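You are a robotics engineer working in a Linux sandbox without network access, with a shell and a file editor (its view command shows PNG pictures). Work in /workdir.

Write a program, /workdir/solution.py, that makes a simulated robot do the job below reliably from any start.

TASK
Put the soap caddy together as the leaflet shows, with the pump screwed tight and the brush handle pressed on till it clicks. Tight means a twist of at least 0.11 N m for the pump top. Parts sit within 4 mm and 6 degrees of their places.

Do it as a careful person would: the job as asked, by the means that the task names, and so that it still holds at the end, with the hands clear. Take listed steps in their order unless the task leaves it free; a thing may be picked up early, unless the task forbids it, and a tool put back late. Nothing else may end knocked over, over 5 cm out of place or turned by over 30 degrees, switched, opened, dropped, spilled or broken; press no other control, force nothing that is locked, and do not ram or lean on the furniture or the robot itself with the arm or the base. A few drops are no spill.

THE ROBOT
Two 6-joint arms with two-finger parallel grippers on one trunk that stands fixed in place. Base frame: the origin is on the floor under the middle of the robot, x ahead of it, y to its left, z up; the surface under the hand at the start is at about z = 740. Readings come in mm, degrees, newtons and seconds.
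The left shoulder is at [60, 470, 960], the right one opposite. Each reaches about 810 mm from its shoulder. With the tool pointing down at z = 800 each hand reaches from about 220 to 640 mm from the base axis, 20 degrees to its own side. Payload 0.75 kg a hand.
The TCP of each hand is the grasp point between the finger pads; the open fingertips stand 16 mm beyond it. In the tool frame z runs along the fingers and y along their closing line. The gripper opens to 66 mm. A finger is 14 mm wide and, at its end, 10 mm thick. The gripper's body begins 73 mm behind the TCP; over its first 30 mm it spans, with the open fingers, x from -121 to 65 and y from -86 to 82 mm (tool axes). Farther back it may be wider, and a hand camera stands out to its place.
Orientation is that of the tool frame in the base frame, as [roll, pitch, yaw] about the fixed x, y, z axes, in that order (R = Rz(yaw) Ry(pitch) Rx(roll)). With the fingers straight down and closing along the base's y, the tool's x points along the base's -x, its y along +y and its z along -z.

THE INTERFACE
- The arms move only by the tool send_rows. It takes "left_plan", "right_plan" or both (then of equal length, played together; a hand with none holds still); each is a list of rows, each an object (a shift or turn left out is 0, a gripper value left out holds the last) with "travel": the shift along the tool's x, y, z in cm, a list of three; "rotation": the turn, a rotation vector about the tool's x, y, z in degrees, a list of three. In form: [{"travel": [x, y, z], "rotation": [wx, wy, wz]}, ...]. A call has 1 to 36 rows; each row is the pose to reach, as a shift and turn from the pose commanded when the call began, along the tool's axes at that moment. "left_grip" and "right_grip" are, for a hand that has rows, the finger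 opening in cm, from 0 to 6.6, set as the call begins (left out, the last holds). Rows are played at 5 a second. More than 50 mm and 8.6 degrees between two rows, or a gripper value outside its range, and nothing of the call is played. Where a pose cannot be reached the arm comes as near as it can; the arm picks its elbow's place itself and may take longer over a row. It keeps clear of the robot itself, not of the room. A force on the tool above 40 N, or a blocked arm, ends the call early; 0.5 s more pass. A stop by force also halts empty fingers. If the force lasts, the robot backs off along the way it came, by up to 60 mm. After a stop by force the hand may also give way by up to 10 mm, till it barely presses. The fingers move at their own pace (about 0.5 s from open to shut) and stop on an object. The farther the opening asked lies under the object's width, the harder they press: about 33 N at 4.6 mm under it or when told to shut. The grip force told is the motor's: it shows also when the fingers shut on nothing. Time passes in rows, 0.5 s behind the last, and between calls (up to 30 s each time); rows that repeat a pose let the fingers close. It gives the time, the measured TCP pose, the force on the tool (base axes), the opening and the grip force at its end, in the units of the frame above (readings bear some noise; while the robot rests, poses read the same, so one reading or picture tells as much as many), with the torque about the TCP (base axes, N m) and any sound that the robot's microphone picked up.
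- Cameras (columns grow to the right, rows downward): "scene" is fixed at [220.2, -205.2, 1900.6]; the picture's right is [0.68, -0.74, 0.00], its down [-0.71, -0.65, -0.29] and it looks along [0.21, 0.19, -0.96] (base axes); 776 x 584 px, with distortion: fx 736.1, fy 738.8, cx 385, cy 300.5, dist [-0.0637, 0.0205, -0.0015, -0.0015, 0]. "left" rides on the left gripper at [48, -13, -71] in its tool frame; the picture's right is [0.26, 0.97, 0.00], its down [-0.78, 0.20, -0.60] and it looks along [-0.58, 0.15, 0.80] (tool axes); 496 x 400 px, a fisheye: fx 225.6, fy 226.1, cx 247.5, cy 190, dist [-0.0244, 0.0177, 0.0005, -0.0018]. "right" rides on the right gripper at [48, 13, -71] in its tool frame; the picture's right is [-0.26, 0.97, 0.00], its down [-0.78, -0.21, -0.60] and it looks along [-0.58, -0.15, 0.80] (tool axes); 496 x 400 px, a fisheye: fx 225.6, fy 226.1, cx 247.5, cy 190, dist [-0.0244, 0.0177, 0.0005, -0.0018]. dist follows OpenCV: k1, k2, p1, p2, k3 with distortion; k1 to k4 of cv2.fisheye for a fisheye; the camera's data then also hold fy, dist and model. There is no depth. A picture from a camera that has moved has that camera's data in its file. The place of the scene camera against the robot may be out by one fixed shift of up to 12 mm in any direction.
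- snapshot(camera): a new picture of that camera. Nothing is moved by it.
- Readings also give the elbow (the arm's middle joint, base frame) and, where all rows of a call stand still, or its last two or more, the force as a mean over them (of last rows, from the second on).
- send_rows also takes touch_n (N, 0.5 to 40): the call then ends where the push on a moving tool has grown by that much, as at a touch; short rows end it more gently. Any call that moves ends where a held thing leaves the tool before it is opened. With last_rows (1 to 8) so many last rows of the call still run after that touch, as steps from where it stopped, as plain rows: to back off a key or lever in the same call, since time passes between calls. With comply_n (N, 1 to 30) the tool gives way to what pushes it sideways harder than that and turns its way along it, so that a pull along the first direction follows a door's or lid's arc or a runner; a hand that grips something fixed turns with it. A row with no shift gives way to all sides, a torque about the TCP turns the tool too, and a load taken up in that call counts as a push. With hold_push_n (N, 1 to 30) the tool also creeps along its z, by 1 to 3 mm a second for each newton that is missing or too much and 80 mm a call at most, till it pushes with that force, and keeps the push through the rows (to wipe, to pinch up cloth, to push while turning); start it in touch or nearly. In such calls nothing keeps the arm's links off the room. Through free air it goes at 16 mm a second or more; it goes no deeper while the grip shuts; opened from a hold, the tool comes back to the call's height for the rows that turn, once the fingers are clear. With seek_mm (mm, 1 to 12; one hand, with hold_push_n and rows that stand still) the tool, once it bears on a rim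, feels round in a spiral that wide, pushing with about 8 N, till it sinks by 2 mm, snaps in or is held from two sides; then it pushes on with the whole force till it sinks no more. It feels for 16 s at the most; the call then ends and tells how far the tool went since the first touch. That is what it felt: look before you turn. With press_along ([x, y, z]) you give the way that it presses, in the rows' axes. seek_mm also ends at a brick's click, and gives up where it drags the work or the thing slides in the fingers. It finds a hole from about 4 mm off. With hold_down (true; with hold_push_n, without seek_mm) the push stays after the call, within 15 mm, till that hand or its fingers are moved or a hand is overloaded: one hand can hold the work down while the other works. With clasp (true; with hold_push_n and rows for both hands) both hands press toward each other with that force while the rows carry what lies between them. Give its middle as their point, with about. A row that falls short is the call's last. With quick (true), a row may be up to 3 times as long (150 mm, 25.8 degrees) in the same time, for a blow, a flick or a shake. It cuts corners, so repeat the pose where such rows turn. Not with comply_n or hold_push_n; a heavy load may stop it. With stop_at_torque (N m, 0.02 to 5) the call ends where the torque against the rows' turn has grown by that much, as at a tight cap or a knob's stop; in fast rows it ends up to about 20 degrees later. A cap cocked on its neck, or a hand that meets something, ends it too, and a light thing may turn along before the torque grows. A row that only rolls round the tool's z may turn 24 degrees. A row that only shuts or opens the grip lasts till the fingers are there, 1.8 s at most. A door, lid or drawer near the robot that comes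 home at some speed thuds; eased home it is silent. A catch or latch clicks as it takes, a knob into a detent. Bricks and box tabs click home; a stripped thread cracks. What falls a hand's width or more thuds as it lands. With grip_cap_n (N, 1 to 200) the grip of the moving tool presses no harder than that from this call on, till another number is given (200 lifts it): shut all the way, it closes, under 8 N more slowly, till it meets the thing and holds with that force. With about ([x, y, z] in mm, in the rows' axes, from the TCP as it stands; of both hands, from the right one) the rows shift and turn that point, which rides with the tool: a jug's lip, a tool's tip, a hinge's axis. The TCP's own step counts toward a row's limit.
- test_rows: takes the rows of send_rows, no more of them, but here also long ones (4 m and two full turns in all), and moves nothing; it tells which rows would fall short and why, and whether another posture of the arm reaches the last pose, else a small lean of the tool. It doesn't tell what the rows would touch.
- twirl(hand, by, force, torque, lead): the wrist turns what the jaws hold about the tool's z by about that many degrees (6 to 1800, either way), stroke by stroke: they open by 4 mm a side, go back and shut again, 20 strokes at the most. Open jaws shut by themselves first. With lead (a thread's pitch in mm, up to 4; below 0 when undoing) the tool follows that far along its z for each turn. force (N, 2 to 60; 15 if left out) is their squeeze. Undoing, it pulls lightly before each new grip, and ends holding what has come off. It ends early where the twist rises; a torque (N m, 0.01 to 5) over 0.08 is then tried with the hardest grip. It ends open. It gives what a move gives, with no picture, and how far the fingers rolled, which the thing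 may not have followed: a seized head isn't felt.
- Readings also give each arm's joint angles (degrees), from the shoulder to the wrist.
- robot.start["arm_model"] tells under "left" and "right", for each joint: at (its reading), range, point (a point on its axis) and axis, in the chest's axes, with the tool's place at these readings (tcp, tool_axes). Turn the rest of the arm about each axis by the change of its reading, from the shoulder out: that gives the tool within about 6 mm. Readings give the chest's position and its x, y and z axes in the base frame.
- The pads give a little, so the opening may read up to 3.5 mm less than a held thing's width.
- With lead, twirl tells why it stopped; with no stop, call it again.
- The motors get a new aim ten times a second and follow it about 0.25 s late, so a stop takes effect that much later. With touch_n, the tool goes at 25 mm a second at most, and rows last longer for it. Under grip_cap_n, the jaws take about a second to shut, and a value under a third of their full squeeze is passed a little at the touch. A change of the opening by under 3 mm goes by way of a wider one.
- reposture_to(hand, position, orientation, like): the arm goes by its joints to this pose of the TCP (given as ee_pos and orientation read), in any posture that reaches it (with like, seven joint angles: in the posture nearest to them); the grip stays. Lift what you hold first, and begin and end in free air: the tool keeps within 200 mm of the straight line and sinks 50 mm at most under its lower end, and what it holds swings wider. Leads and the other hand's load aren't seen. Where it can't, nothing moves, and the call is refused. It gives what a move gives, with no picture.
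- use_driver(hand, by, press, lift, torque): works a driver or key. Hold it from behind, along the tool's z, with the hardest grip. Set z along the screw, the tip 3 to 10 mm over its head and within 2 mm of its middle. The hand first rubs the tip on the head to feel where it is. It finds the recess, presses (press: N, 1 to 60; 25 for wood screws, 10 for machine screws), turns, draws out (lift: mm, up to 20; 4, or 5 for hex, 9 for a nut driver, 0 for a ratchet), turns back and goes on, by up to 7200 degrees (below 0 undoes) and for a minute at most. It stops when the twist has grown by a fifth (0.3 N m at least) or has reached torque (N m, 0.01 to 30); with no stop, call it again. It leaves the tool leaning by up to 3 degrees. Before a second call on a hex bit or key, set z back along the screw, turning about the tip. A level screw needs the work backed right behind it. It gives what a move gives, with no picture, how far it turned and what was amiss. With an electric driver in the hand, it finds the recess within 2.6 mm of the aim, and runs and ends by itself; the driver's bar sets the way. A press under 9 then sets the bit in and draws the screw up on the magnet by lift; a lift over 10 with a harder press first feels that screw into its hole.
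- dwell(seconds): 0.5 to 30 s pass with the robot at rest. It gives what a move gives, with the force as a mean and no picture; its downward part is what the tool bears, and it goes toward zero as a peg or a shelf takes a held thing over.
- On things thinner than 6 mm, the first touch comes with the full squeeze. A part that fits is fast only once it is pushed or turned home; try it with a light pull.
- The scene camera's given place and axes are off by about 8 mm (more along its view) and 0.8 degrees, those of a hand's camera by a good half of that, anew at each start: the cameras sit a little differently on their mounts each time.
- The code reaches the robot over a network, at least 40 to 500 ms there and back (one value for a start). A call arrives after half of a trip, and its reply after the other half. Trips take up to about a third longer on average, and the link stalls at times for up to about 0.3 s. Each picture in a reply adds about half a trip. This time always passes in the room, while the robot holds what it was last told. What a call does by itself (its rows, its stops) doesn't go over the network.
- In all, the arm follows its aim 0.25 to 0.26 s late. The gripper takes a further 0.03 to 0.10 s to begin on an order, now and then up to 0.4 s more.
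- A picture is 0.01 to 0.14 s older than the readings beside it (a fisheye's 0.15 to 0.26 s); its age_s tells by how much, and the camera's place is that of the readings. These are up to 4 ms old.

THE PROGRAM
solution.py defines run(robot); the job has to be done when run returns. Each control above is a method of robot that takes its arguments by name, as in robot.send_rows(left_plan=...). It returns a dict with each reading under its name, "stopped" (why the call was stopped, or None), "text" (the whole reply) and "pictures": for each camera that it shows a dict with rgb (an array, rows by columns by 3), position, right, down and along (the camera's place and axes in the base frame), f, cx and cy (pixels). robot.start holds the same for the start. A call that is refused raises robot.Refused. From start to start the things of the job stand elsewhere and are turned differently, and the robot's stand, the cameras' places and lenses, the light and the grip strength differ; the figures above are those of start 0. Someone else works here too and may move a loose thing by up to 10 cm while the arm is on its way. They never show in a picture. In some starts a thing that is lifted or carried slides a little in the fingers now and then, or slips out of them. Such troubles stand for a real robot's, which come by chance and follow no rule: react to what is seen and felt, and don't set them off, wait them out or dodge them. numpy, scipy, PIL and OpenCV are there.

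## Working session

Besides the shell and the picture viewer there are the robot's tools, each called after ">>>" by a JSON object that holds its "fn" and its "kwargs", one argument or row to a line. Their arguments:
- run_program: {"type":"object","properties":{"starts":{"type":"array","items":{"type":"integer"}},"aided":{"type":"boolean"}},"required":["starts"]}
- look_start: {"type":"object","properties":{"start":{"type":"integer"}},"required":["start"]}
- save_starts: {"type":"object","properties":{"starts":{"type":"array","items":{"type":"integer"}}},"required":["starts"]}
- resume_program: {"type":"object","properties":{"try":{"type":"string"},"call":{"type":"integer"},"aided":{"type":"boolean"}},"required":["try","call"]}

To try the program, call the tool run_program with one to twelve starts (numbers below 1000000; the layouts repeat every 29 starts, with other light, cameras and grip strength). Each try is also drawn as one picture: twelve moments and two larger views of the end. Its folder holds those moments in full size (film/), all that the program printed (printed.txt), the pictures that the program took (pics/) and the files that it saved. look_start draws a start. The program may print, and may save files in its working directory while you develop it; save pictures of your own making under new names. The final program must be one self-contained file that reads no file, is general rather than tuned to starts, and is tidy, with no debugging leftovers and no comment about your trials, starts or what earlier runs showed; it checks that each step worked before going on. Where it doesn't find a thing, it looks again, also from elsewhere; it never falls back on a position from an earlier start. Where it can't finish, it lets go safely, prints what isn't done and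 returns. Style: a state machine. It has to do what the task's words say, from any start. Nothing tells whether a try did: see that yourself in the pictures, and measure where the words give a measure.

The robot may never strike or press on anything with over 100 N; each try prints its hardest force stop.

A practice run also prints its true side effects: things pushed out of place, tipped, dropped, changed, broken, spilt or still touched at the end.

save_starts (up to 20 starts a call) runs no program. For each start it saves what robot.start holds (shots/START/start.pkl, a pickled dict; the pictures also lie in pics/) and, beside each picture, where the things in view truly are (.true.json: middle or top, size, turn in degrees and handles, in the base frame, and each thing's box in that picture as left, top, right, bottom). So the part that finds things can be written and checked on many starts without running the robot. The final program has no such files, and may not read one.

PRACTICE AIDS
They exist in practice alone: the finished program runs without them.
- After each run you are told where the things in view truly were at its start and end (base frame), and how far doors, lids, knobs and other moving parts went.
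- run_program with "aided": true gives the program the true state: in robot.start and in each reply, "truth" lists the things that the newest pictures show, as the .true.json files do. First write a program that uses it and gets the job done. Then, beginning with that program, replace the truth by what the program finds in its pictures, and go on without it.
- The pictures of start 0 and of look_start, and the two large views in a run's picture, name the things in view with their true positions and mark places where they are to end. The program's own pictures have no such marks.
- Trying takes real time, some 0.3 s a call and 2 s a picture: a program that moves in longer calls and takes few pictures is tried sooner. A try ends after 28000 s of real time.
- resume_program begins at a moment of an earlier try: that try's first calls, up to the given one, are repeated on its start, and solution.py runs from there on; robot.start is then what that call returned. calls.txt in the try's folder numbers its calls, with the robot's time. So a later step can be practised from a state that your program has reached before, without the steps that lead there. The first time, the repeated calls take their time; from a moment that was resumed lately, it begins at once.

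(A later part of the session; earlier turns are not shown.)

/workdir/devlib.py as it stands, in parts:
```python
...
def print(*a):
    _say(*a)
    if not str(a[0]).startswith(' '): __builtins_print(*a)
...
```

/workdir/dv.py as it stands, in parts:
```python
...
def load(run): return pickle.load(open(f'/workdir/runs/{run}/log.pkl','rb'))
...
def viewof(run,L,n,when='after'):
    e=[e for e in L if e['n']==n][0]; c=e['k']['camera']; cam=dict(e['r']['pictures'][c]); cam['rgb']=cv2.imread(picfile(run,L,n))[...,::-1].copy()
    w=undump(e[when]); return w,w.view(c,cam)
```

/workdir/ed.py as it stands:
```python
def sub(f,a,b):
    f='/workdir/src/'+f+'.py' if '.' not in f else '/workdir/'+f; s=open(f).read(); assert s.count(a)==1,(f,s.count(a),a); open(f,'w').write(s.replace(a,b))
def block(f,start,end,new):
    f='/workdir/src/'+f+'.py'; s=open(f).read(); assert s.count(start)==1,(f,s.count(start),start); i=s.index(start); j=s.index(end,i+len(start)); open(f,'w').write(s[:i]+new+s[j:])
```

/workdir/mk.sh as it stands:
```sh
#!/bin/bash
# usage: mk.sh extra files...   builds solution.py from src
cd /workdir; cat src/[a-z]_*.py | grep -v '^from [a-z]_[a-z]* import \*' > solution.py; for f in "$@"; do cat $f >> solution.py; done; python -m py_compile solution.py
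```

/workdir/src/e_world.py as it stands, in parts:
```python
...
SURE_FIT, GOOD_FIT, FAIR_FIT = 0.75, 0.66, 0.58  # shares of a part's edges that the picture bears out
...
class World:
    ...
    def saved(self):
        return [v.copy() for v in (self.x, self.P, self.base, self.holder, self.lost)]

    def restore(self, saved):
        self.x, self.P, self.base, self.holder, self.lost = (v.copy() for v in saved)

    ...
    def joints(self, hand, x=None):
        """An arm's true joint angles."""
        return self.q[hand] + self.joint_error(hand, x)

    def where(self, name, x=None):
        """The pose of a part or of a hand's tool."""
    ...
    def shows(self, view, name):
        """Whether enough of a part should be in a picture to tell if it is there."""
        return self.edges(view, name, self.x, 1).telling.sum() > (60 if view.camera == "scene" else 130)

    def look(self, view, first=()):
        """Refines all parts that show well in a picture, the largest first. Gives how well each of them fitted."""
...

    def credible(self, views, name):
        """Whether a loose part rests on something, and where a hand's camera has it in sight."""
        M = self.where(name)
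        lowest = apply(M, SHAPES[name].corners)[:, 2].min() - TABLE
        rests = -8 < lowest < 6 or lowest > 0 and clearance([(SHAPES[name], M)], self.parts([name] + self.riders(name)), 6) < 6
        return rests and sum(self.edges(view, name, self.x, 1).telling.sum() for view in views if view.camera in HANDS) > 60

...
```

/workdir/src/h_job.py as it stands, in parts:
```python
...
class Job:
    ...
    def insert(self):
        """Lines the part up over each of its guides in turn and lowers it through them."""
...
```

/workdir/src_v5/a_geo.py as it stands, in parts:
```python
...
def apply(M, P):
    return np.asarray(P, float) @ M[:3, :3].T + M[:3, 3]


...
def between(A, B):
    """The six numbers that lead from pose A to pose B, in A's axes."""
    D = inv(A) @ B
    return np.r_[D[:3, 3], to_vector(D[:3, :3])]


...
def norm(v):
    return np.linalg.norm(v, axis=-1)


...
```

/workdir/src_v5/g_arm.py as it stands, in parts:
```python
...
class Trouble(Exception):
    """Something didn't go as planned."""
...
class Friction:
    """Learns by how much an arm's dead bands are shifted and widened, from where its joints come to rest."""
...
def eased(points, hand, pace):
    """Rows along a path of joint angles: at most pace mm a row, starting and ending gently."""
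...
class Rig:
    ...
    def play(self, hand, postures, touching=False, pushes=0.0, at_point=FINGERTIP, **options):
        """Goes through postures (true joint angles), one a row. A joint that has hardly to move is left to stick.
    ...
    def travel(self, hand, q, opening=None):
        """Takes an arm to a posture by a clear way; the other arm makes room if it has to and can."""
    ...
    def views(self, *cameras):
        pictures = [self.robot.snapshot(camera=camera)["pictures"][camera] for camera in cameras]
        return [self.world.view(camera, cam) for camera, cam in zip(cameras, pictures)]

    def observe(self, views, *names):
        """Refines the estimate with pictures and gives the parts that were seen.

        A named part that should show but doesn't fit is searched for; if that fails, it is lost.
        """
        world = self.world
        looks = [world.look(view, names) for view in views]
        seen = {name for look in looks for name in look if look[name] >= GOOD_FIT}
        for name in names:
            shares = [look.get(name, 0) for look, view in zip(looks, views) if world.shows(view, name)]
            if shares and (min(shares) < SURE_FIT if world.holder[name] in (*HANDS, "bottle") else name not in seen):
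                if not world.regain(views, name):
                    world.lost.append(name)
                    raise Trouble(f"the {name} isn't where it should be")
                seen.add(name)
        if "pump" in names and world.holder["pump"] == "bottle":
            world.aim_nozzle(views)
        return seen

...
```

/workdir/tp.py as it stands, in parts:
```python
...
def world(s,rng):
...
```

```bash
cd /workdir; export OMP_NUM_THREADS=1 OPENBLAS_NUM_THREADS=1; python - <<'E'
from ed import *
sub('e_world','''    def credible(self''','''    def look_all(self, views, names):
        """Looks at all pictures. A fit to wrong edges spoils those after it, so if a named part fits ill the other order is tried too.

        Gives for each part how well it fitted in each picture, and for a named part in each that should show it.
        """
        before, results = self.saved(), []
        for order in (views, views[::-1])[:len(views)]:
            self.restore(before)
            looks = {view: self.look(view, names) for view in order}
            named = {name: [looks[view].get(name, 0) for view in views if self.shows(view, name)] for name in names}
            seen = {name for look in looks.values() for name in look if look[name] >= GOOD_FIT}
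            results.append((np.mean(sum(named.values(), []) or [0]), self.saved(), seen, named))
            if min(sum(named.values(), [1])) > 0.85:
                break
        _, state, seen, named = max(results, key=lambda result: result[0], default=(0, before, set(), {}))
        self.restore(state)
        return seen, named

    def credible(self''')
sub('e_world','''        Gives for each part how well it fitted in each picture, and for a named part in each that should show it.''','''        Gives the parts that were seen, and for each named part how well it fitted in the pictures that should show it.''')
sub('g_arm','''        looks = [world.look(view, names) for view in views]
        seen = {name for look in looks for name in look if look[name] >= GOOD_FIT}
        for name in names:
            shares = [look.get(name, 0) for look, view in zip(looks, views) if world.shows(view, name)]
''','''        seen, named = world.look_all(views, names)
        for name, shares in named.items():
''')
E
for s in 174 172 176 31; do echo == $s; grep -v -E '^   look' runs/040_start$s/trace.txt | cut -c1-150 | grep -B7 -A0 -E '^In '; done
```

```text
== 174
3 calibrate None t=8 real=216
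17 choose None t=80 real=314
18 approach grid t=80 real=323 left cost 4.0 z [-0.4  0.  -0.9] at [ 6.7  0.  17.7] w 57.8 to dish False
24 grip grid t=94 real=354
    arrive [0.4 1.  0.2] [-0.3 -3.7  6.9  2.9 -6.1 -0.9]
  width 56.6 of 57.8 [-1.1 -1.2  0.1  0.1  0.1  0.1]
27 lift grid t=100 real=362
In lift: the left arm stopped: stopped in row 6 (left hand): the held thing left the tool; the commanded pose is now the measured one
--
  width 47.6 of 48.6 [-0.9  0.3  0.2  0.2  0.   0. ]
191 lift bottle t=447 real=1098
  slid [ 0.7  0.2  1.  -0.1 -0.2  0.1] sunk 25.496574449609383 24.73644052601614
193 carry bottle t=449 real=1104
194 watch bottle t=455 real=1116
195 insert bottle t=463 real=1135
    arrive [-1.9 -2.1 -5.7] [ 1.5  2.2  5.3 -2.3 -1.  -1.3]
In insert: the right arm is held up
199 recover bottle t=469 real=1153
202 choose bottle t=473 real=1163
202 carry bottle t=473 real=1163
203 watch bottle t=475 real=1166
204 insert bottle t=479 real=1177
    arrive [-0.9 -0.  -7.8] [ 1.7  9.7 -4.8 -2.7  1.2  3.5]
In insert: the right arm is held up
208 recover bottle t=486 real=1189
211 choose bottle t=490 real=1197
211 carry bottle t=490 real=1197
212 watch bottle t=492 real=1200
213 insert bottle t=496 real=1217
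    arrive [-2.2 -0.5 -6.4] [-0.2  2.9  6.3  4.6 -4.5 -2.6]
In insert: the right arm is held up
--
  hover [-0.8  0.9 32.9  0.7  0.1  0.4] [0.4 0.3 0.3 0.2 0.2 0.1]
    arrive [-1.1  0.6 -0.5] [-1.3 -1.5  5.3  3.2 -1.3 -5.5]
    arrive [ 0.4 -0.5  0. ] [-0.1  1.5 -2.3  0.2 -1.   0.7]
    arrive [ 0.4 -0.6 -0. ] [-0.5  2.1 -2.6  0.3 -2.7 -0.7]
    arrive [-0.1 -0.1  1.6] [-0.3 -2.3  1.5  0.9 -0.2 -0.5]
  settled [ 0.1 -0.  30.6  0.1 -0.1 -0.1]
  lowered 12.0 [ 2.3  1.7 22.1  1.2  2.4 -1.3]
In insert: the rail catches
== 172
17 choose None t=83 real=285
18 approach grid t=83 real=292 left cost 3.1 z [-0.4  0.  -0.9] at [ 6.7  0.  17.7] w 57.8 to dish False
24 grip grid t=98 real=316
    arrive [ 0.5  1.4 -0.1] [ 0.9 -1.2  2.1  1.4 -0.2 -0.6]
    arrive [ 0.8  0.1 -0.2] [ 0.2  0.1  0.2  0.8 -2.   0.9]
  width 57.2 of 57.8 [ 0.   0.2  0.3 -0.2 -0.  -0.2]
28 lift grid t=107 real=330
In lift: the left arm stopped: stopped in row 6 (left hand): the held thing left the tool; the commanded pose is now the measured one
--
  face 24.74033021237878 [ 2.8 -1.9 -0. ]
   nozzle 3 0.77 0.63
  face 1.9087828181668414 [ 0.7 -1.2 -0. ]
364 choose pump t=882 real=1823
365 approach head t=882 real=1830 right cost 2.2 z [ 0.  0. -1.] at [ 0.  0. 48.] w 9.2 to frame False
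372 grip head t=903 real=1854
    arrive [-0.4  0.7  0.1] [ 2.1  0.6 -1.2 -1.8  1.5  3.7]
In grip: the right arm stopped: stopped in row 1 (right hand): the force on the tool passed its limit at 40 N (the readings are from after the stop); 
375 recover head t=908 real=1859
In recover: the right arm stopped: stopped in row 1 (right hand): the held thing left the tool; the commanded pose is now the measured one
== 176
  placed pump [-253.8  184.  -111.2  112.   -18.5   81.2]
230 choose pump t=572 real=1277
231 approach pump t=572 real=1283 right cost 1.6 z [ 1.   0.3 -0.2] at [-6.2 -1.7 67.1] w 29.5 to bottle False
237 grip pump t=589 real=1303
    arrive [-0.1 -1.5 -0.2] [-1.6 -2.1  4.5  1.5 -1.9  0.6]
    arrive [ 0.1  1.2 -1. ] [ 2.3  4.4 -6.  -3.8  2.8  0.5]
    arrive [-1.4 -2.3 -5.6] [-0.3  4.2  4.  -1.1 -2.   0.8]
In grip: the right arm is held up
== 31
  hover [-0.2  0.1 13.7  0.1  0.2  0.1] [0.3 0.3 0.3 0.2 0.1 0.2]
    arrive [ 0.4 -0.8  0.2] [ 1.1 -0.3  0.2 -2.9 -2.2  1.9]
    arrive [ 0.  -0.8 -1.1] [ 0.5  1.   0.5 -2.2 -3.1  2. ]
    arrive [-0.6 -0.5 -0.7] [ 0.5  1.  -0.3 -3.1 -0.2  0.5]
    arrive [ 0.4 -0.9  1.9] [-0.4 -0.7 -2.8  0.3  2.9  1.6]
  settled [ 0.8  0.5 13.9  0.1 -0.  -0.2]
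  lowered -4.0 [ 0.8  1.1  7.5  0.2 -0.1 -0.3]
In insert: the frame catches
--
460 release head t=1092 real=2222
464 check head t=1100 real=2231
  placed head [-0.3  1.2  1.1 -0.3 -0.3  0. ]
466 choose head t=1100 real=2237
467 approach handle t=1100 real=2244 left cost 1.1 z [ 0.3 -0.2 -0.9] at [-2.8  1.6 51.9] w 39.6 to head False
   adopt handle [0.07] [0. 0. 0. 0. 0. 0.]
   adopt handle [0.07] [0. 0. 0. 0. 0. 0.]
In approach: the handle isn't where it should be
```

```bash
cd /workdir; export OMP_NUM_THREADS=1 OPENBLAS_NUM_THREADS=1; cat > t21.py <<'E'
from dv import *
R='040_start172'; L=load(R)['log']
for e in L:
    if 371<=e['n']<=380 and e['r']:
        r=e['r']; 
        if 'right_ee_pos' in r: print(e['n'],e['name'],{k:(len(v) if 'plan' in k else v) for k,v in e['k'].items()},r['right_ee_pos'],r['right_wrist_force'],r['right_gripper_width'],r['right_grip_force'],str(r['stopped'])[:60],r.get('heard'))
print([ (e['n'],t['centre']) for e in L if 368<=e['n']<=385 and e['r'] for t in e['r'].get('truth',[]) if t['name']=='brush head' and e['name']=='snapshot'])
E
python t21.py; grep -v -E '^   look' runs/040_start172/trace.txt | cut -c1-150 | grep -A14 -E '^In grip'; grep -i -E "hardest|side" runs/040_start172/printed.txt
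```

```text
371 send_rows {'right_plan': 6} [308.6, -252.2, 807.8] [0.8, 0.7, 1.6] 19.2 0.0 None None
373 send_rows {'right_plan': 8} [308.5, -251.0, 804.0] [0.8, 1.1, 1.5] 19.2 0.0 None None
374 send_rows {'right_plan': 4} [309.3, -253.0, 789.2] [0.4, 1.6, 1.2] 19.2 0.1 None None
375 send_rows {'right_plan': 1, 'right_grip': 0.0} [309.9, -253.0, 789.6] [0.8, 0.9, 0.7] 18.9 6.4 stopped in row 1 (right hand): the force on the tool passed  None
376 dwell {'seconds': 1} [309.8, -253.1, 789.6] [1.2, -0.5, 0.4] 12.0 1.0 None None
377 send_rows {'right_plan': 1} [310.0, -253.2, 789.6] [1.0, 1.2, 1.1] 12.0 2.0 stopped in row 1 (right hand): the held thing left the tool; None
378 dwell {'seconds': 1} [310.1, -253.1, 789.6] [-0.4, 0.3, 1.8] 10.5 27.3 None None
379 send_rows {'right_plan': 1} [313.4, -252.6, 794.3] [2.2, 1.8, -1.1] 11.9 0.2 None None
380 send_rows {'right_plan': 1, 'right_grip': 1.92} [313.8, -252.3, 794.4] [0.7, 1.6, -2.0] 19.2 0.0 None None
[(368, [309.0, -248.0, 761.0]), (370, [309.0, -248.0, 761.0]), (372, [309.0, -248.0, 761.0]), (382, [314.0, -249.0, 761.0]), (384, [314.0, -249.0, 761.0])]
In grip: the right arm stopped: stopped in row 1 (right hand): the force on the tool passed its limit at 40 N (the readings are from after the stop); 
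375 recover head t=908 real=1859
In recover: the right arm stopped: stopped in row 1 (right hand): the held thing left the tool; the commanded pose is now the measured one
377 recover head t=911 real=1862
381 choose head t=918 real=1870
382 approach head t=918 real=1881 right cost 2.2 z [ 0.  0. -1.] at [ 0.  0. 48.] w 9.2 to frame False
388 grip head t=932 real=1900
    arrive [1.4 1.  0.6] [ 0.7  0.2 -2.1 -2.5 -0.5 -0.8]
    arrive [0.4 0.7 0. ] [ 1.9  0.  -0.  -3.6 -2.   5.2]
  width 10.5 of 9.2 [ 0.2  0.4  0.4 -0.3 -0.1  0.1]
392 lift head t=940 real=1908
  slid [ 0.7 -0.1 -0.4 -0.3 -0.1  0.1] sunk 10.124110907803185 10.5
394 carry head t=942 real=1913
395 watch head t=947 real=1920
396 insert head t=959 real=1942
```

```bash
cd /workdir; export OMP_NUM_THREADS=1 OPENBLAS_NUM_THREADS=1; python - <<'E'
from ed import *
block('g_arm','''        for _ in range(tries):
            now = self.world.where(hand)''','''    def travel(self''','''        for done in range(tries + 3):
            now = self.world.where(hand)
            miss = apply(now, point) - apply(M, point)
            there = norm(sideways @ miss) < within and abs(miss @ along) < 1 + within and norm(between(now, M)[3:]) < 0.3 + 0.2 * within
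            if there or done >= tries and norm(miss) < 4.5:
                return
            if done < tries + 2:
                start = eased([self.world.joints(hand), q - run], hand, 10)
                self.play(hand, np.r_[start[:max(1, len(start) - 3)], [q - f * run for f in (1, 1, 0.6, 0.3, 0.13, 0.04, 0)]])
                print("    arrive", apply(self.world.where(hand), point) - apply(M, point), self.note[0] * 10)  # DEV
        if norm(miss) > 6:
            self.friction[hand] = Friction(hand)
            raise Trouble(f"the {hand} arm is held up")

''')
E
./mk.sh devlib.py; cat dev.json; python - <<'E'
import sys; sys.path.insert(0,'/workdir')
from dv import *
R='040_start135'; L=load(R)['log']
w,v1=viewof(R,L,115,'before'); _,v2=viewof(R,L,116,'before'); w.x=w.x
print(w.look_all([v1,v2],('dish','frame')), w.look_all([v1],()), w.look_all([],('dish',)))
E
```

```text
{}
({'head', 'bottle', 'frame', 'grid', 'rail', 'dish', 'pump'}, {'dish': [np.float64(0.9179601228856219), np.float64(0.988809235425489)], 'frame': [np.float64(0.9375744146020719), np.float64(0.924147694899307)]}) ({'frame', 'grid', 'dish'}, {}) (set(), {})
```

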